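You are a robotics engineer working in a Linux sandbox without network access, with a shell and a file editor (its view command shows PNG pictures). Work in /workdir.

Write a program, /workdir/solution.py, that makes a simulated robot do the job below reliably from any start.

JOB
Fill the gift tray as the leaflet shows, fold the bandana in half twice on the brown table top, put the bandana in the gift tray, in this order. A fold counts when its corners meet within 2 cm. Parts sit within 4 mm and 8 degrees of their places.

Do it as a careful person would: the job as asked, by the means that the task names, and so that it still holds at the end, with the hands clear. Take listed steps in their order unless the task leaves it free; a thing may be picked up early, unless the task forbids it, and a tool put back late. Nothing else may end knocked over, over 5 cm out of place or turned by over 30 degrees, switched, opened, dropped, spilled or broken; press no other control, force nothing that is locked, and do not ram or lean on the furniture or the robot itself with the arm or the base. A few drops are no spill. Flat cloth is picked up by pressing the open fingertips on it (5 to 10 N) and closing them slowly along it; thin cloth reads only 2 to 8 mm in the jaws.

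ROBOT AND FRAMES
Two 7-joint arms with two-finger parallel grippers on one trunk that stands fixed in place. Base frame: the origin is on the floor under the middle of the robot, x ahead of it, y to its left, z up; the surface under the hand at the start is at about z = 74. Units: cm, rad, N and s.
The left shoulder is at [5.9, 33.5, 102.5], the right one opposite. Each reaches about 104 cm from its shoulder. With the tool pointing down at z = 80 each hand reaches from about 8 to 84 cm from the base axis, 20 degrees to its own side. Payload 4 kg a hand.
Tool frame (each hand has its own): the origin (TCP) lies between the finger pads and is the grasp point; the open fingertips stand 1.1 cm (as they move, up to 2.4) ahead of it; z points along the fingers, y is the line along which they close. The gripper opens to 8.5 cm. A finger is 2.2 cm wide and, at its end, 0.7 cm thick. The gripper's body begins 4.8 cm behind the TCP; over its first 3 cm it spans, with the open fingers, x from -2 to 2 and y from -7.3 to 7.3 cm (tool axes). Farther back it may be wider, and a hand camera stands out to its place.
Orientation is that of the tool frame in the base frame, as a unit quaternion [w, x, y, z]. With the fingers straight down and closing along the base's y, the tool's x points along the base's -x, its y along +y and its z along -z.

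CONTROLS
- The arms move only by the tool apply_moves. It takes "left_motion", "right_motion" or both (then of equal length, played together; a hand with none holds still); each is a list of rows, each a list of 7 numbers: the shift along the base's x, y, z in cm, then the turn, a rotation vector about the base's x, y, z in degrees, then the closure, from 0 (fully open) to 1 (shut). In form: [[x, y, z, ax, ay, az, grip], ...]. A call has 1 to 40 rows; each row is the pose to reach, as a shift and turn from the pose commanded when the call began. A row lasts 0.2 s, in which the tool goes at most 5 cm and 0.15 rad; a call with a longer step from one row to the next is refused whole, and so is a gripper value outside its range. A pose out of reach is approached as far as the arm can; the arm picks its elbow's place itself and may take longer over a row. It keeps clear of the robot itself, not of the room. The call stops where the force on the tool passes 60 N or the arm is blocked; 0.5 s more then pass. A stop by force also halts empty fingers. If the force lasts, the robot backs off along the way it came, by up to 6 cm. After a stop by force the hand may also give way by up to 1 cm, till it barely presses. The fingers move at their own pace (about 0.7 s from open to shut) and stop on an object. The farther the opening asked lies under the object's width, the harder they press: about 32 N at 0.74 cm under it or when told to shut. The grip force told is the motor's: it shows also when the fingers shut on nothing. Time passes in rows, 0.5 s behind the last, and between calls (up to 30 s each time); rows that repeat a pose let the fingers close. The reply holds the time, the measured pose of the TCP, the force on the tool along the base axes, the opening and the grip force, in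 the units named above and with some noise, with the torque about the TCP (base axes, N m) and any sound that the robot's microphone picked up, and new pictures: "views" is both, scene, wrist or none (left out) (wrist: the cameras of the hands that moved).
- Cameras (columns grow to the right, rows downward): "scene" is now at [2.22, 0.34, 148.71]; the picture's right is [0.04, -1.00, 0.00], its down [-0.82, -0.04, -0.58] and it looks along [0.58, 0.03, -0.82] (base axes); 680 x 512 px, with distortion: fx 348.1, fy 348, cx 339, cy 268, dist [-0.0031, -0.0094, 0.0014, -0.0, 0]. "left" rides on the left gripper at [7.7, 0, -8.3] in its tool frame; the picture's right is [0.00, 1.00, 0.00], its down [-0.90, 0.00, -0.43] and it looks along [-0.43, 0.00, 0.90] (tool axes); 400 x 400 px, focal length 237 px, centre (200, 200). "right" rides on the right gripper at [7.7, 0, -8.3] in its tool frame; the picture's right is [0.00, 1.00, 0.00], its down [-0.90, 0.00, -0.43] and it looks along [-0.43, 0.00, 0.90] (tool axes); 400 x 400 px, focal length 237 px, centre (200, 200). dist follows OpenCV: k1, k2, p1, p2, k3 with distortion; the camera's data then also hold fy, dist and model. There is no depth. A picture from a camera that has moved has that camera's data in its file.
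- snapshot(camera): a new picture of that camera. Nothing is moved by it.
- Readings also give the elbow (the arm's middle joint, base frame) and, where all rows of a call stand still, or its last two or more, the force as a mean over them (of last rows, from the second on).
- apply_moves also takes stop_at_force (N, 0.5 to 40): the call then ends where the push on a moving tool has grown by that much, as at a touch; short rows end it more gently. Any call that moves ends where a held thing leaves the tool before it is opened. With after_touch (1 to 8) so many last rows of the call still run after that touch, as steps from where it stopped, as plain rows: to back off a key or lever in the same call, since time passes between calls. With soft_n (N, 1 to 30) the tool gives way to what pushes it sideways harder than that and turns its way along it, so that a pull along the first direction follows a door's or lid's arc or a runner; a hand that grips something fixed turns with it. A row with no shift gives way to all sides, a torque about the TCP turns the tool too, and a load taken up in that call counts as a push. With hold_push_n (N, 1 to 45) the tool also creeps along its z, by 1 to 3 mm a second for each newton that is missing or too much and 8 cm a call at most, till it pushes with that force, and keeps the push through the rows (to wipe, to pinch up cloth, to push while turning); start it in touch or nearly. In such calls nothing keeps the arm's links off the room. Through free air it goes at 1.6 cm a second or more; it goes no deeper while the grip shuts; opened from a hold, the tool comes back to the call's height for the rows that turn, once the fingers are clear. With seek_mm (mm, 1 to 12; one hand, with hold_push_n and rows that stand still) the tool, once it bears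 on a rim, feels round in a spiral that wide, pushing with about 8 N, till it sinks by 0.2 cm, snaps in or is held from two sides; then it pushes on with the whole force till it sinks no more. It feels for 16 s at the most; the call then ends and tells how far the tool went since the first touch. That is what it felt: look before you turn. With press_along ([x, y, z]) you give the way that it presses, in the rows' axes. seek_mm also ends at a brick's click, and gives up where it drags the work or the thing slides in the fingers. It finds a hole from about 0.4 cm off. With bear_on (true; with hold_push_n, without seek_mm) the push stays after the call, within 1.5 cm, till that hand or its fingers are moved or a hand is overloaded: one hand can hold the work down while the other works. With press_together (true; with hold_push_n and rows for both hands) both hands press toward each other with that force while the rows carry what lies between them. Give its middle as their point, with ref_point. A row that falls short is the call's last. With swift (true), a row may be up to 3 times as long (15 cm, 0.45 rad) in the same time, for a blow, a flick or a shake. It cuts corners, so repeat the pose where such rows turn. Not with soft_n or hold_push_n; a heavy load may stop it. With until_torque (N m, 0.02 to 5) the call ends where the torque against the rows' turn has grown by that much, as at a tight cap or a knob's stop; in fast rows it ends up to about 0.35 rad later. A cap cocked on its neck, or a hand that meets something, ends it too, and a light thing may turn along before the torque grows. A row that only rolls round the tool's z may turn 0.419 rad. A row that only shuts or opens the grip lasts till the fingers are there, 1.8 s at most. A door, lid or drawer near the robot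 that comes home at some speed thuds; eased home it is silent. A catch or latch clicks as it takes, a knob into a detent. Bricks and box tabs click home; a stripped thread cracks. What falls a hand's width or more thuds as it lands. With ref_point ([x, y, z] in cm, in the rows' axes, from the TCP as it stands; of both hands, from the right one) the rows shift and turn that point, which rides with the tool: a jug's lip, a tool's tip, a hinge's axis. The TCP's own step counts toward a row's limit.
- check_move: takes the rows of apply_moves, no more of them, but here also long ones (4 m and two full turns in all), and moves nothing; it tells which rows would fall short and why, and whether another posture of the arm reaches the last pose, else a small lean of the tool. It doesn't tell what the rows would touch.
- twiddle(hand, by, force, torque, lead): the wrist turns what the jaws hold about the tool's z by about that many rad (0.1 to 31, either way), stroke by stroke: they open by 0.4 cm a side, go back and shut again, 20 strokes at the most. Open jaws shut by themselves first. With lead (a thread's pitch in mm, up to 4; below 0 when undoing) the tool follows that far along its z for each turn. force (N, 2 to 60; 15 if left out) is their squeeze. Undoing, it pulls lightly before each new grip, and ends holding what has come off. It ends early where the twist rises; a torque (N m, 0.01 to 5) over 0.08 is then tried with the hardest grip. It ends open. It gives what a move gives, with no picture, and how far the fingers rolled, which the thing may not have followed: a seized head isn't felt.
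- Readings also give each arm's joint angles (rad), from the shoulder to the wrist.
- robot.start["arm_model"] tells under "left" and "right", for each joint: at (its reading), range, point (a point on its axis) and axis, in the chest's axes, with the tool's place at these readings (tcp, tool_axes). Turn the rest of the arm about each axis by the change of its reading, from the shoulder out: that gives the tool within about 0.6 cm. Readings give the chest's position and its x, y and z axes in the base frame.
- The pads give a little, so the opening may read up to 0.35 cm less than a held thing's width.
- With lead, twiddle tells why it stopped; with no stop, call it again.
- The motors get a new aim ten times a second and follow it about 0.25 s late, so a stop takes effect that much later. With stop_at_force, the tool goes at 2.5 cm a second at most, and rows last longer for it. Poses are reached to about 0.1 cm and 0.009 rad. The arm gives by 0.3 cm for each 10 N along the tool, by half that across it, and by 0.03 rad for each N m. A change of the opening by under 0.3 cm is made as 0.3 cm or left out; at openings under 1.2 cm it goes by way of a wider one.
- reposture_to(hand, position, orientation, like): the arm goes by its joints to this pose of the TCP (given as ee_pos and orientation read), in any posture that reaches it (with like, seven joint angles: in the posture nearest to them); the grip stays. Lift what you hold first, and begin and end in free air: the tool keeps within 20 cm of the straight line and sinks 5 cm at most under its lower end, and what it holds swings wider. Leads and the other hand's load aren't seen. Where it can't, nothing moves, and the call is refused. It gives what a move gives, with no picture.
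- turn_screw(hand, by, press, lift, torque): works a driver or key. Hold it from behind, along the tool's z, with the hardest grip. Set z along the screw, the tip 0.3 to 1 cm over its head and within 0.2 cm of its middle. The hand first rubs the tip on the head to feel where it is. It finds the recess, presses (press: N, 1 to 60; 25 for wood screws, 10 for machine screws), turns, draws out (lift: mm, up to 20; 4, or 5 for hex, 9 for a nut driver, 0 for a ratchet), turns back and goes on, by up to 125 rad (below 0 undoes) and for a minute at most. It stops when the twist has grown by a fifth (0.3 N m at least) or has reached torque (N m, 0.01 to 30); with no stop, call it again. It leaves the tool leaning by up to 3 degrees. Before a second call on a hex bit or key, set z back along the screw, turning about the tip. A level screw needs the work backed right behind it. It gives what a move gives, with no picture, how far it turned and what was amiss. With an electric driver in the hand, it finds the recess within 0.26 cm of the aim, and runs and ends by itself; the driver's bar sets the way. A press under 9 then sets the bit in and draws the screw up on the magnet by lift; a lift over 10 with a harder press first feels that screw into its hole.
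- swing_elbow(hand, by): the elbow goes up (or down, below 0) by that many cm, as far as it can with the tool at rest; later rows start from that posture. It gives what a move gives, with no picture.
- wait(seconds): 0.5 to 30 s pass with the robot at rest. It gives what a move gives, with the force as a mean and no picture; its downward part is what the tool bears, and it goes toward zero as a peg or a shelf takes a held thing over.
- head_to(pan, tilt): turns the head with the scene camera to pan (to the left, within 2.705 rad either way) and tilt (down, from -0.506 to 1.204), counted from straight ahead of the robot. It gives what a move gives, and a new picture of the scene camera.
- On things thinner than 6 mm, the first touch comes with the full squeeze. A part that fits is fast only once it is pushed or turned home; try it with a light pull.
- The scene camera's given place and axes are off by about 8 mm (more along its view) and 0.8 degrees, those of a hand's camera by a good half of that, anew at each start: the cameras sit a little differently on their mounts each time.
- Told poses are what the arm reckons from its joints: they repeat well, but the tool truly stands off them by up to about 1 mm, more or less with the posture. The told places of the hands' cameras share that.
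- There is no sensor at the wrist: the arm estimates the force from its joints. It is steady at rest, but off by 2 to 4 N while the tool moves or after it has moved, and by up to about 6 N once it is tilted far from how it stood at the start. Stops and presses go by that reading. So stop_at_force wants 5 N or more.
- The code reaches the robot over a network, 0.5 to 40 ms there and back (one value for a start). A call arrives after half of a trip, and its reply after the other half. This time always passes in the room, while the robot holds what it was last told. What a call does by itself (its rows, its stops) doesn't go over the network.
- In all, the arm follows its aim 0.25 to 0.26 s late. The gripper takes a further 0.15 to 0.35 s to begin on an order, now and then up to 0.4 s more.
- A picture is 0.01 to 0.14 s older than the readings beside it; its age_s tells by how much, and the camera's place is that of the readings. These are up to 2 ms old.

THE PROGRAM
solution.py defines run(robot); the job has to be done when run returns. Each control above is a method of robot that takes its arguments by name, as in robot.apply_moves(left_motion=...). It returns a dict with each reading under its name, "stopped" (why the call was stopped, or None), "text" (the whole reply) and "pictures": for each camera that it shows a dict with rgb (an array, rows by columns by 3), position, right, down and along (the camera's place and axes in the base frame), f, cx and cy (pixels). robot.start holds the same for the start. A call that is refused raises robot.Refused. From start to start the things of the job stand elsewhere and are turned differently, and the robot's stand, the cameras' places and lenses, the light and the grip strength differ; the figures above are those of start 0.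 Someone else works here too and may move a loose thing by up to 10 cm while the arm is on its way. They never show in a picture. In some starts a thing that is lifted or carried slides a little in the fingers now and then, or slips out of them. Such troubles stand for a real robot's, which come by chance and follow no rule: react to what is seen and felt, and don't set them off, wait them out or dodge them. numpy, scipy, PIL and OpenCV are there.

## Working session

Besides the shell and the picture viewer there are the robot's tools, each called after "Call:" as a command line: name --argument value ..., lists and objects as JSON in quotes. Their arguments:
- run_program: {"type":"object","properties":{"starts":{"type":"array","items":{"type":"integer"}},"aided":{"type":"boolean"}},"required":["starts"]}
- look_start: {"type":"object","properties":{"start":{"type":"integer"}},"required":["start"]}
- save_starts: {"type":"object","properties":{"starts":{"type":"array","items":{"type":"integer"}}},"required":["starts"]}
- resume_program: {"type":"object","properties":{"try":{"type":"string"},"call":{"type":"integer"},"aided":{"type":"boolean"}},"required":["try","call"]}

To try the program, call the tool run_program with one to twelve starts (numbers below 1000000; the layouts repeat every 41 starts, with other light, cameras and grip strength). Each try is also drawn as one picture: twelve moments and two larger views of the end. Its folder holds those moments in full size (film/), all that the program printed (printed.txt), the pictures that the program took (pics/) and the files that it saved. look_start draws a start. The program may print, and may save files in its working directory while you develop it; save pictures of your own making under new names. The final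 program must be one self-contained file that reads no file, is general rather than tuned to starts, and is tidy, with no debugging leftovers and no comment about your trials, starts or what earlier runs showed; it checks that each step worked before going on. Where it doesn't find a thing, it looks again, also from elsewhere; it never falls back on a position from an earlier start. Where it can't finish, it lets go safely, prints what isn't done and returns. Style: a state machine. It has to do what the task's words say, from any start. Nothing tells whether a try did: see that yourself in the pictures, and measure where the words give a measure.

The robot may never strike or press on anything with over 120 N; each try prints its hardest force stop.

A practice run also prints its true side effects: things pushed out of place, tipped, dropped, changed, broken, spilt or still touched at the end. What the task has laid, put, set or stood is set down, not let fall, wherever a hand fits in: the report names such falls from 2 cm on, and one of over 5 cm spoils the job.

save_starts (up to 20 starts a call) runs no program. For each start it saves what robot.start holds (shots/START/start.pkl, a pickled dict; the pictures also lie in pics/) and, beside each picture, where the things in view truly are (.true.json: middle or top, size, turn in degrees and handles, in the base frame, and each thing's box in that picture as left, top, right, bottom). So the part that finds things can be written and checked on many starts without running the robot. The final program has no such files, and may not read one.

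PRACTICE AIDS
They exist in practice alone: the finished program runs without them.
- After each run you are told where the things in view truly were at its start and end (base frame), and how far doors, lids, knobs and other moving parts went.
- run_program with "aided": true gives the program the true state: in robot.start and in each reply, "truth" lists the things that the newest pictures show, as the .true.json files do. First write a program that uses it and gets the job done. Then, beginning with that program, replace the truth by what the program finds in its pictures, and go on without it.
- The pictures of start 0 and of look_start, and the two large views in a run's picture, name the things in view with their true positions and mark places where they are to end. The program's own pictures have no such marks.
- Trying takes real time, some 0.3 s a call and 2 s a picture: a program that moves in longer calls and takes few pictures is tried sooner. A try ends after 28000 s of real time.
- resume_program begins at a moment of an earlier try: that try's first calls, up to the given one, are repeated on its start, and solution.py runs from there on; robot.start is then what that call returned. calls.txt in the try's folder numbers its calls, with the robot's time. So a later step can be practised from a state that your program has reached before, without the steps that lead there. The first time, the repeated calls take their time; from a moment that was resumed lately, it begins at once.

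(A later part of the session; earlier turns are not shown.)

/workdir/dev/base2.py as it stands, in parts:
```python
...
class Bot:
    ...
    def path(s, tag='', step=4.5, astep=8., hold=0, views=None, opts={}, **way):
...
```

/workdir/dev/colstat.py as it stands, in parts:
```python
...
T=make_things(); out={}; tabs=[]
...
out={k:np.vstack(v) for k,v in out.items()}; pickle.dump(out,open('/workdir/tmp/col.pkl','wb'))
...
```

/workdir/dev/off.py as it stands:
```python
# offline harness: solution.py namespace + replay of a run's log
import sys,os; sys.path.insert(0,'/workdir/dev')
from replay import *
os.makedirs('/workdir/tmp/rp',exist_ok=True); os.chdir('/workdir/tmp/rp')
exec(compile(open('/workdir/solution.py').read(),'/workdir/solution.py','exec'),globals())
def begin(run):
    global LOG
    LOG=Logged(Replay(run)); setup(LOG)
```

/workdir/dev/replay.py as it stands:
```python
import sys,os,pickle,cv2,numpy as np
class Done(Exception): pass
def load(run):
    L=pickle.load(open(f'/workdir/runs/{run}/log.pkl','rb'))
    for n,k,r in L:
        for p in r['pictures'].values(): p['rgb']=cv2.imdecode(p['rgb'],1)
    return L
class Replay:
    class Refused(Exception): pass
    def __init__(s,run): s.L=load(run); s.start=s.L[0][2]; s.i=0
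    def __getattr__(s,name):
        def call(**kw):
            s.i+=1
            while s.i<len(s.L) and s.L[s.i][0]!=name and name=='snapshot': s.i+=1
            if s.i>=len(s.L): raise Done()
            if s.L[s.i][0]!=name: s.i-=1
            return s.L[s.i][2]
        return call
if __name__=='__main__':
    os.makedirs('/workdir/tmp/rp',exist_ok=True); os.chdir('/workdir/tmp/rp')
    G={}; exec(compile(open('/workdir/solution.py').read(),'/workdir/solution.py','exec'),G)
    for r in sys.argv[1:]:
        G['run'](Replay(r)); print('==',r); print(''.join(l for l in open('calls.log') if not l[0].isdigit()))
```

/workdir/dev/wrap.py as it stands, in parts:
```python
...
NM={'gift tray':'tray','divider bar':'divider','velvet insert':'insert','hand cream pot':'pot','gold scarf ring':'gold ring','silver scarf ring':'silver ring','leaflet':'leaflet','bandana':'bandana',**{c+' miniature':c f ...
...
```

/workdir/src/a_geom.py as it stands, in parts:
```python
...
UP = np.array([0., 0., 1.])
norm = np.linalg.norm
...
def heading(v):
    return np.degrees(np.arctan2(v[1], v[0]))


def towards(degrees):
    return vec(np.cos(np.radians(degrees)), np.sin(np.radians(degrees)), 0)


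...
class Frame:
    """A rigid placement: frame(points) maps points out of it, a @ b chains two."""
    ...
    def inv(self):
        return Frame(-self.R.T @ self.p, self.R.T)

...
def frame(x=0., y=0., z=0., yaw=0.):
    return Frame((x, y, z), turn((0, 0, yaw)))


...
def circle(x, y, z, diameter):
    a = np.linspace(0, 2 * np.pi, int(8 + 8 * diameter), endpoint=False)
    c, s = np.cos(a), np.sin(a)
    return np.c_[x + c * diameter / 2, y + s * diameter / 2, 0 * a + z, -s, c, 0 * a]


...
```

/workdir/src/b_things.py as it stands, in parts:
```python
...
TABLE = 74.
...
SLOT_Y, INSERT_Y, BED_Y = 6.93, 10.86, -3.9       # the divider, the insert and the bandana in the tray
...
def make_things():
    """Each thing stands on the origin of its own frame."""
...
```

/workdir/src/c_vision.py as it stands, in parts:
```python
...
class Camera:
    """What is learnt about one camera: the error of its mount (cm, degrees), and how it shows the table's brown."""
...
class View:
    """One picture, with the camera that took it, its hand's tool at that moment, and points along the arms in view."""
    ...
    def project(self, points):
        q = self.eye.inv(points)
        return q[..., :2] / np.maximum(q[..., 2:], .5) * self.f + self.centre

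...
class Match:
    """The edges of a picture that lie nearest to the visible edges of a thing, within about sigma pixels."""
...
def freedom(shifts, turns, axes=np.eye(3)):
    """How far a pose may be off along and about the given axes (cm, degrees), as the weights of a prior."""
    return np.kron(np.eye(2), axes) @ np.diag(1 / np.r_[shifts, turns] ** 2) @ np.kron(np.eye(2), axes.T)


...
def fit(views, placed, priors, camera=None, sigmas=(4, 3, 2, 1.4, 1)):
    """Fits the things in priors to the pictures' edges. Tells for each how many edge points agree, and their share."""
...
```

View /workdir/tmp/m.png

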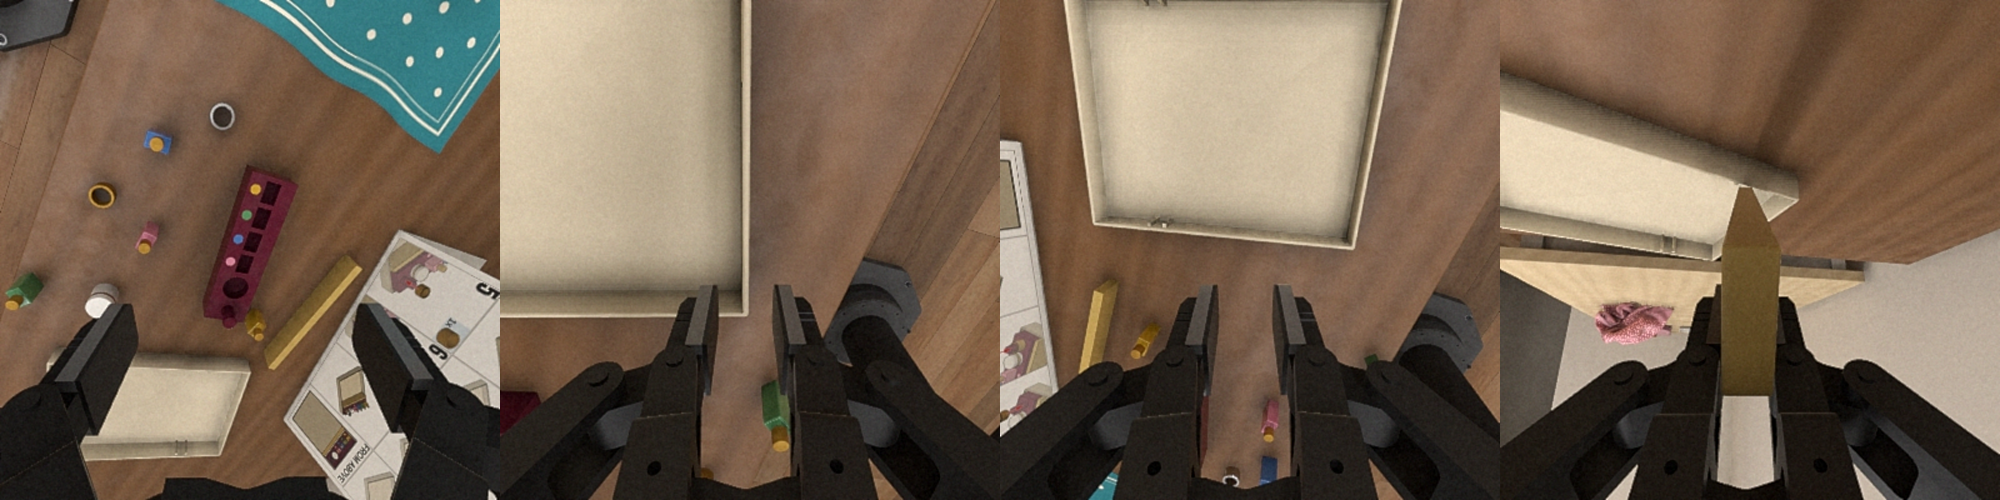

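```bash
cd /workdir && cat > tmp/t6.py <<'E'
import sys; sys.path.insert(0,'/workdir/dev')
from off import *
def view(L,i,st):
    r=L[i][2]; h=L[i][1]['camera']; j=max(k for k in range(i+1) if h+'_ee_pos' in L[k][2]); q=L[j][2]; w,x,y,z=q[h+'_orientation']
    c=Camera(); c.mount,c.calibrated,c.brown=st['cams'][h]
    return View(r['pictures'][h],c,Frame(q[h+'_ee_pos'],Rotation.from_quat([x,y,z,w]).as_matrix()),q[h+'_gripper_width'])
def tru(L,i,n): return [t for t in L[i][2]['truth'] if NM.get(t['name'])==n and 'centre' in t][0]
def overlay(v,placed,things,k=3):
    im=cv2.resize(np.clip(v.rgb,0,255).astype(np.uint8)[:,:,::-1],None,fx=k,fy=k,interpolation=cv2.INTER_CUBIC).copy()
    for t in things:
        m=Match(v,t,placed,1)
        if m.count:
            for p,q,w in zip(v.project(placed[t](m.points)),m.pixels,m.weights):
                cv2.circle(im,tuple(np.round((p+.5)*k-.5).astype(int).tolist()),2,(0,255,0) if w>.2 and norm(p-q)<1.3 else (0,0,255),-1)
    return im
if __name__=='__main__':
    run=sys.argv[1]; L=load(run); S=pickle.load(open(f'/workdir/runs/{run}/states.pkl','rb')); T=make_things(); ims=[]
    for i in map(int,sys.argv[2:]):
        st=S[max(k for k in S if k<=i)]; v=view(L,i,st); t,d=tru(L,i,'tray'),tru(L,i,'divider')
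        placed={T['tray']:Frame(*st['placed']['tray']),T['divider']:frame(*d['centre'][:2],d['centre'][2]-1.8,d['yaw'])}
        placed[T['tray']].p[:2]=t['centre'][:2]
        r=fit([v],placed,{T['tray']:(placed[T['tray']],freedom((.3,.3,.05),(.1,.1,2))),T['divider']:(placed[T['divider']],freedom((.2,.2,.04),(.4,.4,1)))})
        print(i,st['cams']['right'][0],list(r.values()),'tray',placed[T['tray']].p,round(heading(placed[T['tray']].R[:,0]),2),t['centre'],t['yaw'],'div',placed[T['divider']].p,round(heading(placed[T['divider']].R[:,0]),2),d['centre'],d['yaw'],d['tilt'])
        ims.append(overlay(v,placed,list(placed),2))
    cv2.imwrite('/workdir/tmp/m.png',np.hstack(ims[:2]))
E
python tmp/t6.py 093_start48 37 47 33 $(grep -A1 'snaps' runs/093_start48/calls.log | grep -B1 '  held' | grep snaps | awk '$1>50 && $1<260{print $1}' | head -14)
```

```text
37 [-0.27 -0.29 -0.19  0.49 -0.26  0.37] [(np.int64(70), np.float64(0.8235294117647058)), (np.int64(58), np.float64(0.8169014084507042))] tray [ 60.94 -39.19  73.95] -86.85 [61.1, -39.3, 75.5] -87.0 div [ 67.7  -38.78  87.2 ] -87.02 [67.8, -39.1, 89.0] -87.0 1
47 [-0.27 -0.29 -0.19  0.49 -0.26  0.37] [(np.int64(80), np.float64(1.0)), (np.int64(48), np.float64(0.8888888888888888))] tray [ 60.91 -39.64  73.94] -87.23 [61.0, -39.7, 75.5] -88.0 div [ 67.8  -38.78  86.3 ] -86.82 [67.9, -39.0, 88.1] -87.0 1
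33 [-0.27 -0.29 -0.19  0.49 -0.26  0.37] [(np.int64(72), np.float64(0.8888888888888888)), (np.int64(62), np.float64(0.8857142857142857))] tray [ 60.91 -39.2   73.95] -86.9 [61.1, -39.3, 75.5] -87.0 div [ 67.8  -38.61  86.89] -87.35 [67.9, -38.9, 88.7] -87.0 0
57 [-0.27 -0.29 -0.19  0.49 -0.26  0.37] [(np.int64(79), np.float64(1.0)), (np.int64(49), np.float64(0.8909090909090909))] tray [ 60.9  -39.77  73.93] -87.47 [61.1, -39.8, 75.5] -88.0 div [ 67.82 -38.94  86.2 ] -87.67 [68.0, -39.2, 88.0] -88.0 1
65 [-0.27 -0.29 -0.19  0.49 -0.26  0.37] [(np.int64(75), np.float64(0.9493670886075949)), (np.int64(47), np.float64(0.8867924528301887))] tray [ 61.01 -39.83  73.91] -87.72 [61.2, -39.9, 75.5] -88.0 div [ 67.75 -38.99  85.9 ] -87.5 [67.9, -39.3, 87.7] -88.0 1
78 [-0.27 -0.29 -0.19  0.49 -0.26  0.37] [(np.int64(80), np.float64(1.0)), (np.int64(17), np.float64(0.3469387755102041))] tray [ 60.96 -39.88  73.95] -87.83 [61.2, -39.9, 75.5] -88.0 div [ 67.78 -38.56  86.9 ] 91.45 [67.9, -38.6, 88.7] 92.0 1
82 [-0.27 -0.29 -0.19  0.49 -0.26  0.37] [(np.int64(77), np.float64(0.9506172839506173)), (np.int64(32), np.float64(0.8))] tray [ 60.99 -39.88  73.95] -87.8 [61.2, -39.9, 75.5] -88.0 div [ 67.56 -39.17  87.2 ] 92.05 [67.7, -39.2, 89.0] 92.0 0
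92 [-0.27 -0.29 -0.19  0.49 -0.26  0.37] [(np.int64(68), np.float64(0.8607594936708861)), (np.int64(24), np.float64(0.6))] tray [ 61.03 -39.85  73.93] -87.69 [61.2, -39.9, 75.5] -88.0 div [ 67.67 -39.53  86.4 ] 91.93 [67.8, -39.4, 88.2] 92.0 1
102 [-0.27 -0.29 -0.19  0.49 -0.26  0.37] [(np.int64(69), np.float64(0.8734177215189873)), (np.int64(26), np.float64(0.7027027027027027))] tray [ 61.02 -39.83  73.95] -87.79 [61.2, -39.9, 75.5] -88.0 div [ 67.66 -39.23  86.4 ] 92.14 [67.8, -39.3, 88.2] 92.0 1
110 [-0.27 -0.29 -0.19  0.49 -0.26  0.37] [(np.int64(75), np.float64(1.0)), (np.int64(39), np.float64(0.78))] tray [ 61.02 -39.79  73.98] -87.77 [61.2, -39.9, 75.5] -88.0 div [ 67.85 -39.2   85.5 ] 92.18 [68.0, -39.1, 87.3] 92.0 7
122 [-0.27 -0.29 -0.19  0.49 -0.26  0.37] [(np.int64(80), np.float64(1.0)), (np.int64(27), np.float64(0.6923076923076923))] tray [ 61.03 -39.81  73.99] -87.75 [61.2, -39.9, 75.5] -88.0 div [ 67.77 -39.15  86.9 ] 92.02 [67.9, -39.2, 88.7] 92.0 0
126 [-0.27 -0.29 -0.19  0.49 -0.26  0.37] [(np.int64(78), np.float64(1.0)), (np.int64(27), np.float64(0.5625))] tray [ 61.05 -39.79  73.99] -87.81 [61.2, -39.9, 75.5] -88.0 div [ 67.82 -38.89  87.2 ] 92.23 [68.0, -39.0, 89.0] 92.0 0
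136 [-0.27 -0.29 -0.19  0.49 -0.26  0.37] [(np.int64(78), np.float64(1.0)), (np.int64(26), np.float64(0.7027027027027027))] tray [ 61.06 -39.82  73.98] -87.78 [61.2, -39.8, 75.5] -88.0 div [ 67.75 -39.13  86.4 ] 92.18 [67.9, -39.2, 88.2] 92.0 1
146 [-0.27 -0.29 -0.19  0.49 -0.26  0.37] [(np.int64(77), np.float64(1.0)), (np.int64(27), np.float64(0.5094339622641509))] tray [ 61.07 -39.77  73.98] -87.83 [61.3, -39.8, 75.5] -88.0 div [ 67.8  -39.38  86.3 ] 92.62 [67.9, -39.1, 88.1] 93.0 1
154 [-0.27 -0.29 -0.19  0.49 -0.26  0.37] [(np.int64(74), np.float64(0.9866666666666667)), (np.int64(28), np.float64(0.5384615384615384))] tray [ 61.08 -39.75  73.99] -87.82 [61.3, -39.8, 75.5] -88.0 div [ 67.91 -39.09  85.7 ] 91.57 [68.0, -39.0, 87.5] 92.0 7
166 [-0.27 -0.29 -0.19  0.49 -0.26  0.37] [(np.int64(80), np.float64(1.0)), (np.int64(32), np.float64(0.8))] tray [ 61.08 -39.77  74.  ] -87.66 [61.3, -39.8, 75.5] -88.0 div [ 67.88 -38.91  86.99] 92.56 [68.0, -39.0, 88.8] 92.0 0
170 [-0.27 -0.29 -0.19  0.49 -0.26  0.37] [(np.int64(81), np.float64(1.0)), (np.int64(16), np.float64(0.32653061224489793))] tray [ 61.08 -39.75  73.99] -87.78 [61.3, -39.8, 75.5] -88.0 div [ 67.87 -38.77  87.2 ] 91.32 [68.0, -38.8, 89.0] 92.0 0
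```

View /workdir/tmp/m.png

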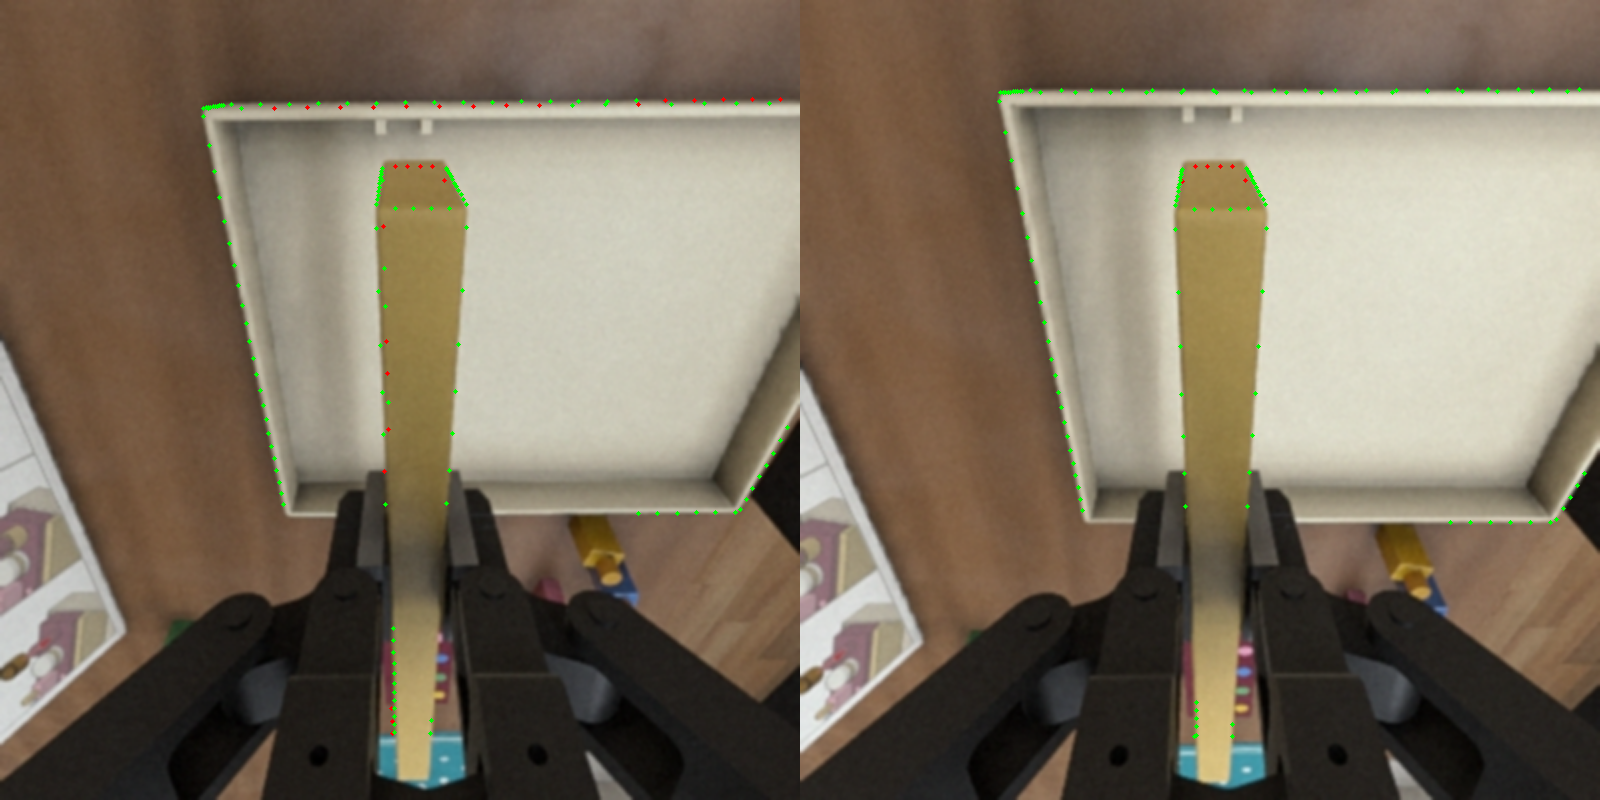

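```bash
cd /workdir && cat > tmp/t7.py <<'E'
import sys,re; sys.path.insert(0,'/workdir/tmp')
from t6 import *
def tool(L,i):
    j=max(k for k in range(i+1) if 'right_ee_pos' in L[k][2]); q=L[j][2]; w,x,y,z=q['right_orientation']; return Frame(q['right_ee_pos'],Rotation.from_quat([x,y,z,w]).as_matrix())
T=make_things()
for run in sys.argv[1:]:
    L=load(run); S=pickle.load(open(f'/workdir/runs/{run}/states.pkl','rb')); log=open(f'/workdir/runs/{run}/calls.log').read()
    res=re.findall(r'seat divider (\S+)',log); print(run); n=0
    for i,(name,kw,r) in enumerate(L):
        if kw.get('stop_at_force')==14 and L[i-1][1].get('stop_at_force')==6:
            s=i-3; st=S[max(k for k in S if k<=s)]; v=view(L,s,st); t,d=tru(L,s,'tray'),tru(L,s,'divider')
            placed={T['tray']:Frame(*st['placed']['tray'])}; placed[T['tray']].p[:2]=t['centre'][:2]
            placed[T['divider']]=frame(*d['centre'][:2],d['centre'][2]-1.8,d['yaw'])
            fit([v],placed,{T['tray']:(placed[T['tray']],freedom((.3,.3,.05),(.1,.1,2)))})
            tr=frame(*t['centre'][:2],TABLE+3,heading(placed[T['tray']].R[:,0]))@frame(0,SLOT_Y)
            tl=tool(L,s); ax=np.cross(tl.R[:,1],UP); 
            if ax@towards(d['yaw'])<0: ax=-ax
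            D=frame(*d['centre'][:2],d['centre'][2]-1.8,heading(ax)); g=tl.inv@D
            sg=np.sign(D.inv(tl.p)[0]); out=[]
            for j in (i-1,i,i+1,i+2):
                e=tr.inv((tool(L,j)@g)([(10.45*sg,0,0),(-10.45*sg,0,0)])); f=np.sign(e[0,0]); 
                out.append('%5.2f|%5.2f %5.2f|%5.2f %5.2f'%(f*e[0,0]-10.5,e[0,1],e[0,2],e[1,1],e[1,2]))
            print(i,res[n],'  '.join(out),'q7 %.1f'%L[i][2]['right_joint angles'][6],'t',d['tilt']); n+=1
E
python tmp/t7.py 093_start48 092_start14 093_start55 093_start62 093_start57 093_start50 092_start2 092_start4 092_start21 2>&1 | cut -c1-200
```

```text
093_start48
40 1.23  0.02|-0.03  0.44|-0.04  1.71   0.32|-0.00 -0.25|-0.26  0.82   0.49| 0.01 -0.32| 0.06 -0.21   0.51| 0.08 -1.11| 0.10 -1.06 q7 -0.9 t 1
50 1.98 -0.42| 0.01  0.34| 0.06  1.71  -0.16|-0.06 -0.25| 0.12  0.67   0.15| 0.08 -0.37| 0.03 -0.08   0.18| 0.11 -0.42| 0.09 -0.34 q7 -0.9 t 1
60 1.88 -0.42| 0.01  0.29| 0.05  1.66  -0.05|-0.14 -0.35|-0.06  0.63   0.09| 0.10 -0.40| 0.11 -0.29   0.13| 0.12 -0.56| 0.09 -0.53 q7 -0.9 t 1
85 1.23  0.15|-0.20  0.60|-0.21  1.60   0.47|-0.20  0.06|-0.18  0.65   0.83|-0.16 -0.04|-0.14 -0.13   0.76|-0.18 -0.99|-0.16 -1.04 q7 1.6 t 0
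95 1.22  0.15|-0.24  0.53|-0.17  1.71   0.58|-0.10 -0.23|-0.18  0.81   0.67|-0.07 -0.24|-0.21 -0.15   0.70|-0.09 -1.13|-0.23 -1.10 q7 1.6 t 1
105 1.24  0.18|-0.16  0.47|-0.04  1.62   0.60|-0.02 -0.22|-0.05  0.88   0.77|-0.13 -0.23|-0.10 -0.17   0.70|-0.13 -1.17|-0.11 -1.02 q7 1.6 t 1
129 1.21  0.37| 0.10  0.54| 0.10  1.57   0.76|-0.02 -0.12| 0.16  0.76   0.97| 0.08 -0.10|-0.01 -0.15   0.86| 0.05 -1.16| 0.03 -1.01 q7 1.6 t 0
139 1.27  0.28| 0.06  0.49| 0.13  1.73   0.58|-0.02 -0.21| 0.17  0.74   0.79|-0.00 -0.26|-0.11 -0.05   0.75| 0.02 -1.17|-0.03 -0.93 q7 1.6 t 1
149 1.22  0.35|-0.04  0.30|-0.21  1.57   0.74|-0.17 -0.23| 0.01  0.69   0.85|-0.11 -0.24|-0.01 -0.17   0.84|-0.14 -1.19|-0.10 -1.07 q7 1.6 t 1
173 1.19  0.53|-0.12  0.36|-0.13  1.57   0.82|-0.18 -0.06| 0.01  0.71   1.06|-0.13 -0.14|-0.17 -0.21   1.04|-0.15 -1.14|-0.13 -1.14 q7 1.6 t 0
183 1.19  0.30|-0.07  0.34|-0.07  1.73   0.78|-0.04 -0.25|-0.05  0.76   1.01|-0.14 -0.24| 0.12 -0.07   0.95|-0.09 -1.22| 0.03 -1.07 q7 1.6 t 1
193 1.21  0.40|-0.09  0.35| 0.02  1.74   0.86|-0.11 -0.29| 0.09  0.86   0.97|-0.05 -0.34|-0.06 -0.13   0.95|-0.04 -1.24|-0.05 -1.00 q7 1.5 t 1
217 1.22  0.17|-0.03  0.56| 0.06  1.66   0.62|-0.12 -0.08| 0.09  0.54   0.72| 0.01 -0.13|-0.08 -0.13   0.69| 0.00 -1.12| 0.03 -1.09 q7 1.5 t 0
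227 1.21  0.29|-0.24  0.45|-0.28  1.70   0.65|-0.17 -0.17|-0.17  0.75   0.73|-0.22 -0.17|-0.38 -0.02   0.72|-0.23 -1.15|-0.21 -1.06 q7 1.5 t 1
237 1.22  0.21|-0.18  0.42|-0.21  1.70   0.61|-0.15 -0.11|-0.12  0.75   0.80|-0.15 -0.10|-0.06 -0.07   0.79|-0.16 -1.10|-0.04 -1.07 q7 1.5 t 1
261 1.95 -0.11| 0.01  0.48|-0.09  1.49   0.25|-0.08 -0.08|-0.07  0.51   0.44|-0.13 -0.14|-0.11 -0.32   0.40|-0.11 -0.31| 0.02 -0.46 q7 1.5 t 0
271 1.9 -0.61| 0.22  0.49|-0.10  1.62  -0.13| 0.20 -0.26| 0.06  0.69   0.01| 0.14 -0.30|-0.12 -0.30   0.07| 0.14 -0.38|-0.07 -0.47 q7 1.5 t 1
281 -0.25 -0.66|-0.08  0.39|-0.11  1.66  -0.25|-0.11 -0.26| 0.00  0.63  -0.05|-0.14 -0.47|-0.26 -0.09  -0.06|-0.02 -2.78|-0.17 -2.40 q7 1.5 t 1
Traceback (most recent call last):
  File "/workdir/tmp/t7.py", line 23, in <module>
    print(i,res[n],'  '.join(out),'q7 %.1f'%L[i][2]['right_joint angles'][6],'t',d['tilt']); n+=1
            ~~~^^^
IndexError: list index out of range
```

```bash
cd /workdir && awk '/STATE take_part divider 1/{f=1} /STATE take_part divider 4/{f=0} f' runs/093_start48/calls.log | grep -v '^[0-9]' | cut -c1-120 | grep -v 'rim\|host\|STATE' | head -48;  python tmp/t6.py 093_start48 78 126 >/dev/null
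```

```text
  plan divider 0.7 [-2.2   0.    3.46] lean [0. 0.] [ 0.04 -0.01] yaw 270 272
  confirm divider 108 0.87 [-0.15 -0.13 -0.  ]
  take [-0.02  0.    0.03] width 1.19 25.7
  held 27 0.54 [0. 0. 0.] [0. 0. 0.]
  level 0.05 [1.0, -0.8, 3.0]
  held 24 0.48 [0. 0. 0.] [0. 0. 0.]
  seat divider 1.23 [2.1, -1.6, 5.6]
  level -0.47 [-0.3, 1.4, 12.4]
  held 27 0.53 [0. 0. 0.] [0. 0. 0.]
  seat divider 1.22 [2.3, -1.1, 3.7]
  level -0.41 [-2.1, 0.2, 13.9]
  held 23 0.47 [0. 0. 0.] [0. 0. 0.]
  seat divider 1.24 [1.7, -1.8, 4.5]
  held 29 0.55 [0. 0. 0.] [0. 0. 0.]
! set down divider [46. -5. 74.] -0.24
  plan divider 0.7 [-2.2   0.    3.46] lean [0. 0.] [0.01 0.02] yaw 270 272
  confirm divider 103 0.84 [-0.02 -0.06 -0.  ]
  take [ 0.03  0.04 -0.02] width 1.19 25.9
  held 28 0.56 [-0.06 -0.07  0.01] [-0.18 -0.   -0.12]
  level 0.01 [1.3, -0.9, 2.8]
  held 23 0.39 [0. 0. 0.] [0. 0. 0.]
  seat divider 1.21 [1.7, -1.9, 5.2]
  level -0.46 [-1.4, 1.4, 13.4]
  held 23 0.39 [0. 0. 0.] [0. 0. 0.]
  seat divider 1.27 [1.4, -2.0, 4.6]
  level -0.39 [-2.2, -0.1, 13.6]
  held 23 0.39 [0. 0. 0.] [0. 0. 0.]
  seat divider 1.22 [0.4, -1.8, 4.0]
  held 12 0.2 [0. 0. 0.] [0. 0. 0.]
! set down divider [46. -5. 74.] -0.06
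  plan divider 0.7 [-2.2   0.    3.46] lean [0. 0.] [0.   0.08] yaw 270 272
  confirm divider 98 0.8 [ 0.04 -0.07 -0.  ]
  take [ 0.02 -0.02 -0.02] width 1.19 26.2
  held 26 0.53 [0. 0. 0.] [0. 0. 0.]
  level 0.02 [1.5, -1.2, 4.0]
  held 25 0.49 [0. 0. 0.] [0. 0. 0.]
  seat divider 1.19 [0.8, -1.7, 4.6]
  level -0.42 [-0.5, 1.2, 11.5]
  held 23 0.47 [0. 0. 0.] [0. 0. 0.]
  seat divider 1.19 [1.4, -0.9, 2.5]
  level -0.43 [-2.3, -0.1, 13.8]
  held 23 0.47 [0. 0. 0.] [0. 0. 0.]
  seat divider 1.21 [1.1, -2.1, 4.6]
  held 12 0.21 [0. 0. 0.] [0. 0. 0.]
! set down divider [46. -5. 74.] -0.21
```

View /workdir/tmp/m.png

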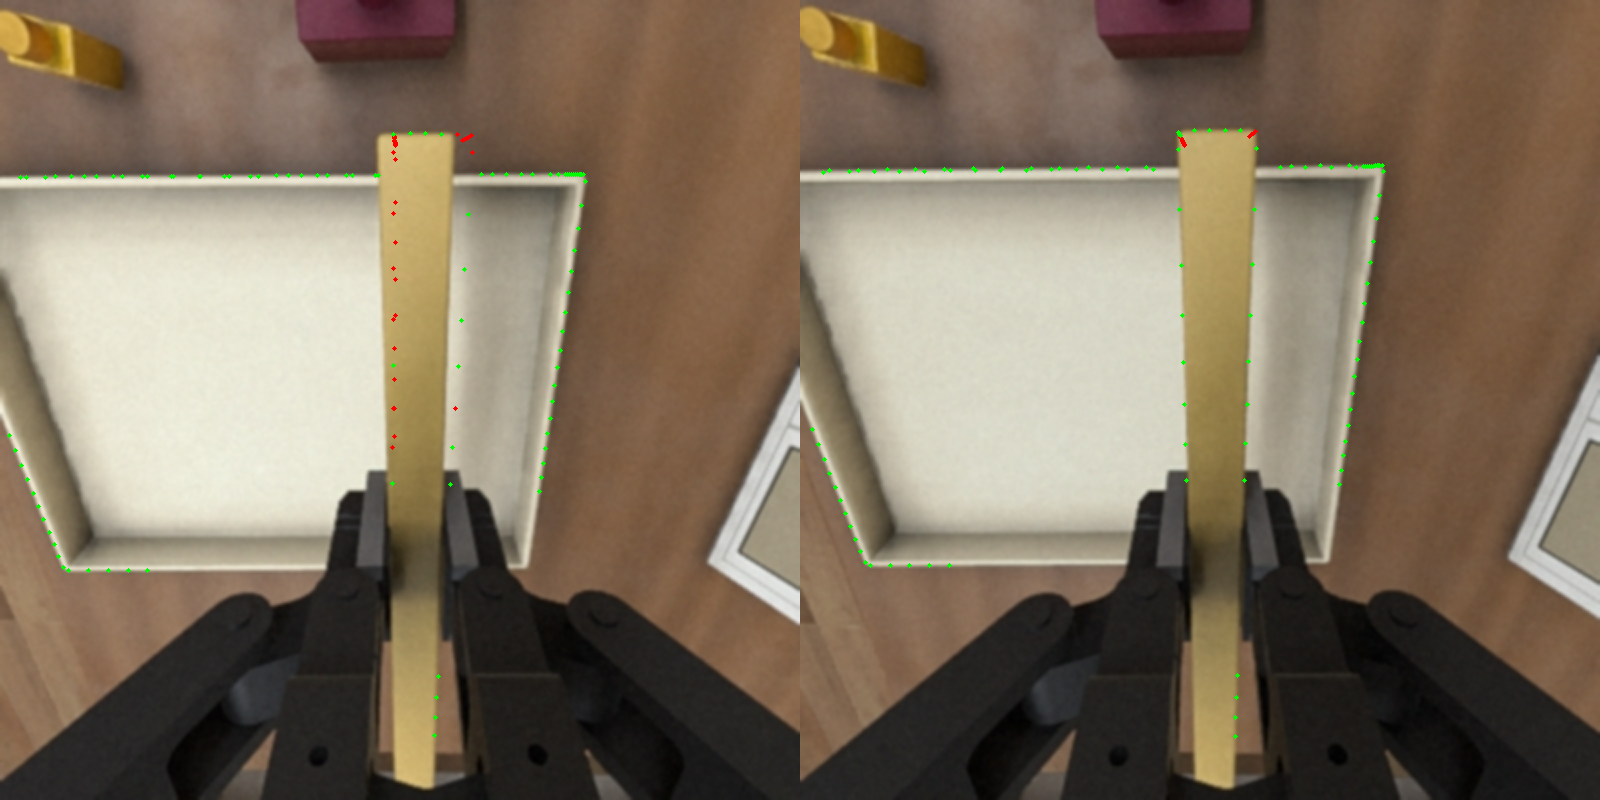

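```bash
cd /workdir && sed -i 's/for run in sys.argv\[1:\]:/for run in [a for a in sys.argv[1:] if a[0]=="0"]:/; s/print(i,res\[n\]/print(i,(res+["?"]*9)[n]/' tmp/t7.py && python tmp/t7.py 092_start14 093_start55 093_start62 093_start57 093_start50 092_start2 092_start4 092_start21 085_start2 2>&1 | cut -c1-150; sed -n '/^def line/,$p' src/a_geom.py; sed -n '/^class Solid/,/^def line/p' src/a_geom.py
```

```text
092_start14
30 0.71 -0.68| 0.06 -0.49| 0.07  3.19  -0.32| 0.01 -1.09| 0.22  2.24  -0.13| 0.03 -1.29| 0.07  1.42  -0.17|-0.01 -2.60| 0.09  0.11 q7 -0.7 t 1
41 -0.55 -1.09|-0.03  1.30| 0.22  5.04  -0.73|-0.08  0.62| 0.34  4.12  -0.61| 0.04  0.45| 0.21  3.13  -0.66| 0.03 -2.12| 0.24  0.53 q7 -0.7 t 1
69 2.07 -0.38| 0.04  0.57| 0.03  1.75   0.07|-0.02  0.02| 0.11  0.68   0.19| 0.07 -0.13|-0.01 -0.22   0.30| 0.00 -0.15| 0.04 -0.21 q7 -0.8 t 0
79 -0.29 -0.61| 0.12  0.38|-0.04  1.59  -0.25| 0.04 -0.19| 0.08  0.67   0.00| 0.07 -0.29| 0.08 -0.26   0.00|-0.01 -2.64| 0.01 -2.64 q7 -0.8 t 0
97 ? -0.03|-1.57 -10.71|-1.42 -10.97  -0.06| 0.20 -13.36| 0.48 -13.60  -0.21| 0.22 -14.14| 0.33 -14.20  -0.21| 0.21 -14.14| 0.32 -14.20 q7 -0.7 t 0
093_start55
30 1.95 -0.27|-0.06  0.49| 0.01  1.61   0.04| 0.07 -0.20|-0.03  0.89   0.42| 0.00 -0.30|-0.04 -0.33   0.41| 0.01 -0.37|-0.09 -0.43 q7 -0.8 t 1
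40 -0.29 -0.62|-0.01  0.33|-0.16  1.66  -0.17|-0.07 -0.35| 0.16  0.74  -0.03| 0.02 -0.41|-0.11 -0.17  -0.06|-0.06 -2.88|-0.06 -2.38 q7 -0.8 t 1
58 ? -0.28|-1.70 -10.70|-1.63 -10.64  -0.23| 0.28 -13.52| 0.38 -13.34  -0.14| 0.12 -14.05| 0.22 -14.08  -0.15| 0.12 -14.04| 0.22 -14.07 q7 -0.7 t 0
093_start62
29 -0.25 -0.35|-0.12  0.60|-0.12  1.60   0.07| 0.02 -0.02|-0.15  0.70   0.29|-0.08 -0.38|-0.00 -0.22   0.26|-0.03 -2.53|-0.07 -2.53 q7 0.2 t 0
46 ?  0.14|-1.52 -10.70|-1.57 -10.84   0.04| 0.24 -13.29| 0.21 -13.37   0.08| 0.45 -14.01| 0.46 -14.17   0.09| 0.46 -13.89| 0.47 -14.05 q7 0.1 t 0
093_start57
39 2.07 -0.10| 0.11  0.59| 0.06  1.58   0.24| 0.05 -0.32| 0.21  0.46   0.45| 0.11 -0.24|-0.07 -0.24   0.46| 0.09 -0.29|-0.09 -0.29 q7 0.4 t 0
49 0.38 -0.58|-0.28 -0.06|-0.27  1.11  -0.21|-0.28 -0.70|-0.18  0.16   0.13|-0.39 -0.82|-0.46 -0.82  -0.06|-0.35 -2.42|-0.38 -2.19 q7 0.4 t 4
68 ?  0.05|-1.62 -10.55|-1.40 -10.79   0.20| 0.06 -13.23| 0.25 -13.43   0.12| 0.09 -13.90| 0.27 -14.10   0.02| 0.21 -13.97| 0.39 -14.06 q7 0.4 t 0
093_start50
29 -0.26 -0.24| 0.14  0.65|-0.08  1.66   0.18|-0.04 -0.08|-0.05  0.72   0.31|-0.01 -0.22|-0.02 -0.27   0.33|-0.02 -2.50|-0.03 -2.58 q7 1.5 t 0
47 ? -0.27|-1.61 -11.00|-1.38 -10.94  -0.25| 0.13 -13.43| 0.35 -13.34  -0.11| 0.37 -14.18| 0.58 -14.28  -0.11| 0.37 -14.18| 0.58 -14.28 q7 -1.0 t 0
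092_start2
30 -0.27 -0.32|-0.00  0.55| 0.08  1.58   0.07| 0.04 -0.14|-0.23  0.76   0.26|-0.09 -0.29|-0.01 -0.37   0.29| 0.04 -2.60|-0.01 -2.50 q7 0.6 t 0
47 ? -0.32|-1.69 -10.65|-1.58 -10.58  -0.29| 0.24 -13.37| 0.41 -13.37  -0.19| 0.19 -14.04| 0.36 -14.04  -0.21| 0.16 -14.01| 0.33 -14.01 q7 0.5 t 0
092_start4
29 -0.25 -0.35| 0.17  0.53| 0.03  1.62   0.11| 0.15 -0.17|-0.00  0.66   0.23| 0.01 -0.38| 0.01 -0.38   0.28| 0.11 -2.59| 0.10 -2.62 q7 -0.9 t 0
46 ? -0.10|-1.37 -10.83|-1.35 -10.86   0.00| 0.56 -13.35| 0.55 -13.40  -0.18| 0.47 -14.20| 0.49 -14.05  -0.24| 0.60 -14.25| 0.62 -14.02 q7 1.8 t 0
092_start21
29 -0.25 -0.24|-0.06  0.50|-0.03  1.57   0.08| 0.06 -0.19|-0.05  0.55   0.29| 0.04 -0.31| 0.03 -0.29   0.28|-0.03 -2.64|-0.04 -2.59 q7 0.2 t 0
46 ? -0.14|-1.71 -10.81|-1.79 -10.75  -0.03| 0.32 -13.38| 0.25 -13.47  -0.02| 0.36 -14.11| 0.29 -14.20  -0.06| 0.24 -14.11| 0.30 -14.19 q7 0.1 t 0
Traceback (most recent call last):
  File "/workdir/tmp/t7.py", line 7, in <module>
    L=load(run); S=pickle.load(open(f'/workdir/runs/{run}/states.pkl','rb')); log=open(f'/workdir/runs/{run}/calls.log').read()
                               ~~~~^^^^^^^^^^^^^^^^^^^^^^^^^^^^^^^^^^^^^^^^
FileNotFoundError: [Errno 2] No such file or directory: '/workdir/runs/085_start2/states.pkl'
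def line(a, b, step=.3):
    """An edge as rows of point and direction."""
    a, b = vec(*a), vec(*b)
    n = int(np.clip(norm(b - a) / step, 2, 24))
    margin = min(.25 / norm(b - a), .3)
    return np.c_[a + np.linspace(margin, 1 - margin, n)[:, None] * (b - a), np.tile(unit(b - a), (n, 1))]


def circle(x, y, z, diameter):
    a = np.linspace(0, 2 * np.pi, int(8 + 8 * diameter), endpoint=False)
    c, s = np.cos(a), np.sin(a)
    return np.c_[x + c * diameter / 2, y + s * diameter / 2, 0 * a + z, -s, c, 0 * a]


def rectangle(x, y, z, size):
    corners = [(x + i * size[0] / 2, y + j * size[1] / 2, z) for i, j in ((-1, -1), (1, -1), (1, 1), (-1, 1))]
    return np.vstack([line(corners[k - 1], corners[k]) for k in range(4)])


def box_edges(size, z0, z1):
    posts = [line((i * size[0] / 2, j * size[1] / 2, z0), (i * size[0] / 2, j * size[1] / 2, z1))
             for i in (-1, 1) for j in (-1, 1)]
    return np.vstack([rectangle(0, 0, z0, size), rectangle(0, 0, z1, size)] + posts)
class Solid:
    """An upright box or cylinder in the frame of the thing that it belongs to."""

    def __init__(self, x, y, size, z0, z1, colour=None, bore=0.):
        self.round, self.bore = np.isscalar(size), bore
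        sx, sy = (size, size) if self.round else size
        self.mid, self.half = vec(x, y, (z0 + z1) / 2), vec(sx, sy, z1 - z0) / 2
        self.colour = colour

    def distance(self, points):
        """How far the points lie outside; below zero inside."""
        q = np.abs(points - self.mid)
        if self.round:
            q = np.stack([np.hypot(q[..., 0], q[..., 1]), q[..., 2]], -1) - self.half[1:]
        else:
            q = q - self.half
        return norm(np.maximum(q, 0), axis=-1) + np.minimum(q.max(-1), 0)

    def hides(self, points, eye, grow=0.):
        """Whether the solid lies between each point and the eye."""
        o, d, half = points - self.mid, eye - points, self.half + grow
        d = np.where(np.abs(d) < 1e-9, 1e-9, d)
        a, b = (-half - o) / d, (half - o) / d
        enter, leave = np.minimum(a, b).max(1), np.maximum(a, b).min(1)
        if self.round:
            dd, od = (d[:, :2] ** 2).sum(1), (o * d)[:, :2].sum(1)
            root = np.sqrt(np.maximum(od ** 2 - dd * ((o[:, :2] ** 2).sum(1) - half[0] ** 2), 0))
            enter, leave = np.maximum(enter, (-od - root) / dd), np.minimum(leave, (root - od) / dd)
        return np.minimum(leave, 1) > np.maximum(enter, 0)

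    def grown(self, by):
        size = 2 * (self.half[0] if self.round else self.half[:2]) + 2 * by
        return Solid(*self.mid[:2], size, self.mid[2] - 1.1 * self.half[2], self.mid[2] + 1.1 * self.half[2], self.colour, self.bore - 2 * by)

    def skin(self, step):
        """Points on the surface, and the outward area vector that each stands for."""
        def spread(half):
            n = max(2, int(round(2 * half / step)))
            return ((np.arange(n) + .5) / n * 2 - 1) * half, 2 * half / n
        rows = []
        for axis in [2] if self.round else range(3):
            i, j = (axis + 1) % 3, (axis + 2) % 3
            (us, du), (vs, dv) = spread(self.half[i]), spread(self.half[j])
            for u, v, side in itertools.product(us, vs, (-1, 1)):
                if not self.round or self.bore / 2 <= np.hypot(u, v) < self.half[0]:
                    rows.append(np.r_[np.roll([side * self.half[axis], u, v], axis), np.roll([side * du * dv, 0, 0], axis)])
        if self.round:
            (arcs, du), (zs, dv) = spread(np.pi * self.half[0]), spread(self.half[2])
            for arc, z in itertools.product(arcs, zs):
                out = towards(np.degrees(arc / self.half[0]))
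                rows.append(np.r_[out * self.half[0] + z * UP, out * du * dv])
        return np.array(rows)[:, :3] + self.mid, np.array(rows)[:, 3:]


def line(a, b, step=.3):
```

```bash
cd /workdir && cat > tmp/t8.py <<'E'
import sys,re; sys.path.insert(0,'/workdir/dev')
from replay import *
rows=[]
for run in sys.argv[1:]:
    L=load(run); log=open(f'/workdir/runs/{run}/calls.log').read(); part=log[log.index('STATE stow_bandana'):]
    idx=[int(x) for x in re.findall(r'^(\d+) snaps',part,re.M)]; print(run,idx)
    print('\n'.join(l[:130] for l in part.split('\n')[:16] if 'apply' in l))
    ims=[cv2.resize(list(L[i][2]['pictures'].values())[0]['rgb'][:,:,::-1],(380,380)) for i in [idx[k] for k in (1,2,4,5,-1)]]
    rows.append(np.hstack(ims))
cv2.imwrite('/workdir/tmp/m.png',np.vstack(rows))
E
python tmp/t8.py 093_start55 093_start48 093_start50
```

```text
093_start55 [235, 237, 239, 243, 245, 249, 250, 258, 260, 261]
234 apply t434.4 r735  r[23] [62.33  9.72 81.22] F[1.3, -0.9, -1.3] w6.84 g0.1 q[ 1.  -1.   0.2] 
236 apply t436.3 r739  r[3] [62.33  6.85 76.99] F[1.4, 0.2, -2.6] w6.84 g0.0 q[ 1.1 -1.  -0.1] 
238 apply t440.1 r756  r[16] [62.06  9.49 77.08] F[1.6, -1.1, -1.5] w0.4 g37.6 q[ 0.9 -0.9  0.2] 
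240 apply t441.5 r763  r[4] [62.12 10.12 80.29] F[1.6, -0.2, -1.8] w0.4 g38.4 q[ 1.  -0.9  0.2] 
241 apply t450.0 r807  r[40] [ 76.44 -22.95  97.24] F[-0.2, -0.4, -1.6] w0.4 g37.7 q[ 1.2 -0.9 -0.2] 
242 apply t454.7 r830  r[20] [ 87.24 -53.43  96.93] F[1.2, -0.5, -2.6] w0.4 g38.4 q[ 1.3 -1.  -1. ] 
093_start48 [472, 474, 476, 479, 481, 485, 486, 492, 493]
471 apply t1069.8 r1742  r[7] [56.51  9.99 81.02] F[0.2, -1.0, 0.7] w6.67 g0.0 q[-0.2  0.8 -0.4] 
473 apply t1071.7 r1744  r[3] [56.53  7.15 76.68] F[0.3, -0.6, 0.9] w6.67 g0.0 q[ 0.   1.  -0.6] 
475 apply t1075.9 r1772  r[16] [56.39  9.81 76.96] F[0.6, -2.6, 2.8] w0.52 g17.3 q[-0.2  0.7 -0.4] 
477 apply t1077.2 r1782  r[4] [56.49 10.41 80.02] F[1.4, -1.0, -1.1] w0.49 g17.6 q[-0.2  0.8 -0.4] 
478 apply t1085.8 r1826  r[40] [ 56.89 -25.93  96.5 ] F[1.2, 0.1, 1.5] w0.49 g17.7 q[-0.4  1.2  0.3] 
480 apply t1090.9 r1854  r[23] [ 57.95 -42.97  77.76] F[1.7, -0.4, 0.5] w0.49 g16.5 q[-0.1  0.8  0.4] 
093_start50 [225, 227, 229, 233, 235, 239, 240, 248, 249, 257, 258, 266, 267, 275, 276, 284, 285]
224 apply t422.0 r771  r[16] [52.64  9.78 80.84] F[-2.3, -2.3, -1.3] w6.67 g0.1 q[-0.1  0.7 -0.4] 
226 apply t423.2 r773  r[3] [52.55  7.14 76.95] F[-1.0, -0.3, -0.9] w6.67 g0.1 q[ 0.1  0.9 -0.6] 
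228 apply t427.0 r793  r[16] [52.71  9.46 76.94] F[-0.9, -0.3, -0.1] w0.71 g15.3 q[-0.1  0.6 -0.4] 
230 apply t428.4 r801  r[4] [52.65 10.26 80.06] F[-0.4, -0.9, -1.4] w0.69 g14.7 q[-0.1  0.7 -0.4] 
231 apply t436.9 r836  r[40] [ 57.09 -26.43  97.13] F[0.9, -0.8, -0.9] w0.69 g14.8 q[-0.   1.2  0.1] 
232 apply t438.2 r840  r[4] [ 57.35 -28.37  97.19] F[0.1, -1.2, 0.1] w0.69 g15.2 q[-0.   1.2  0.1] 
```

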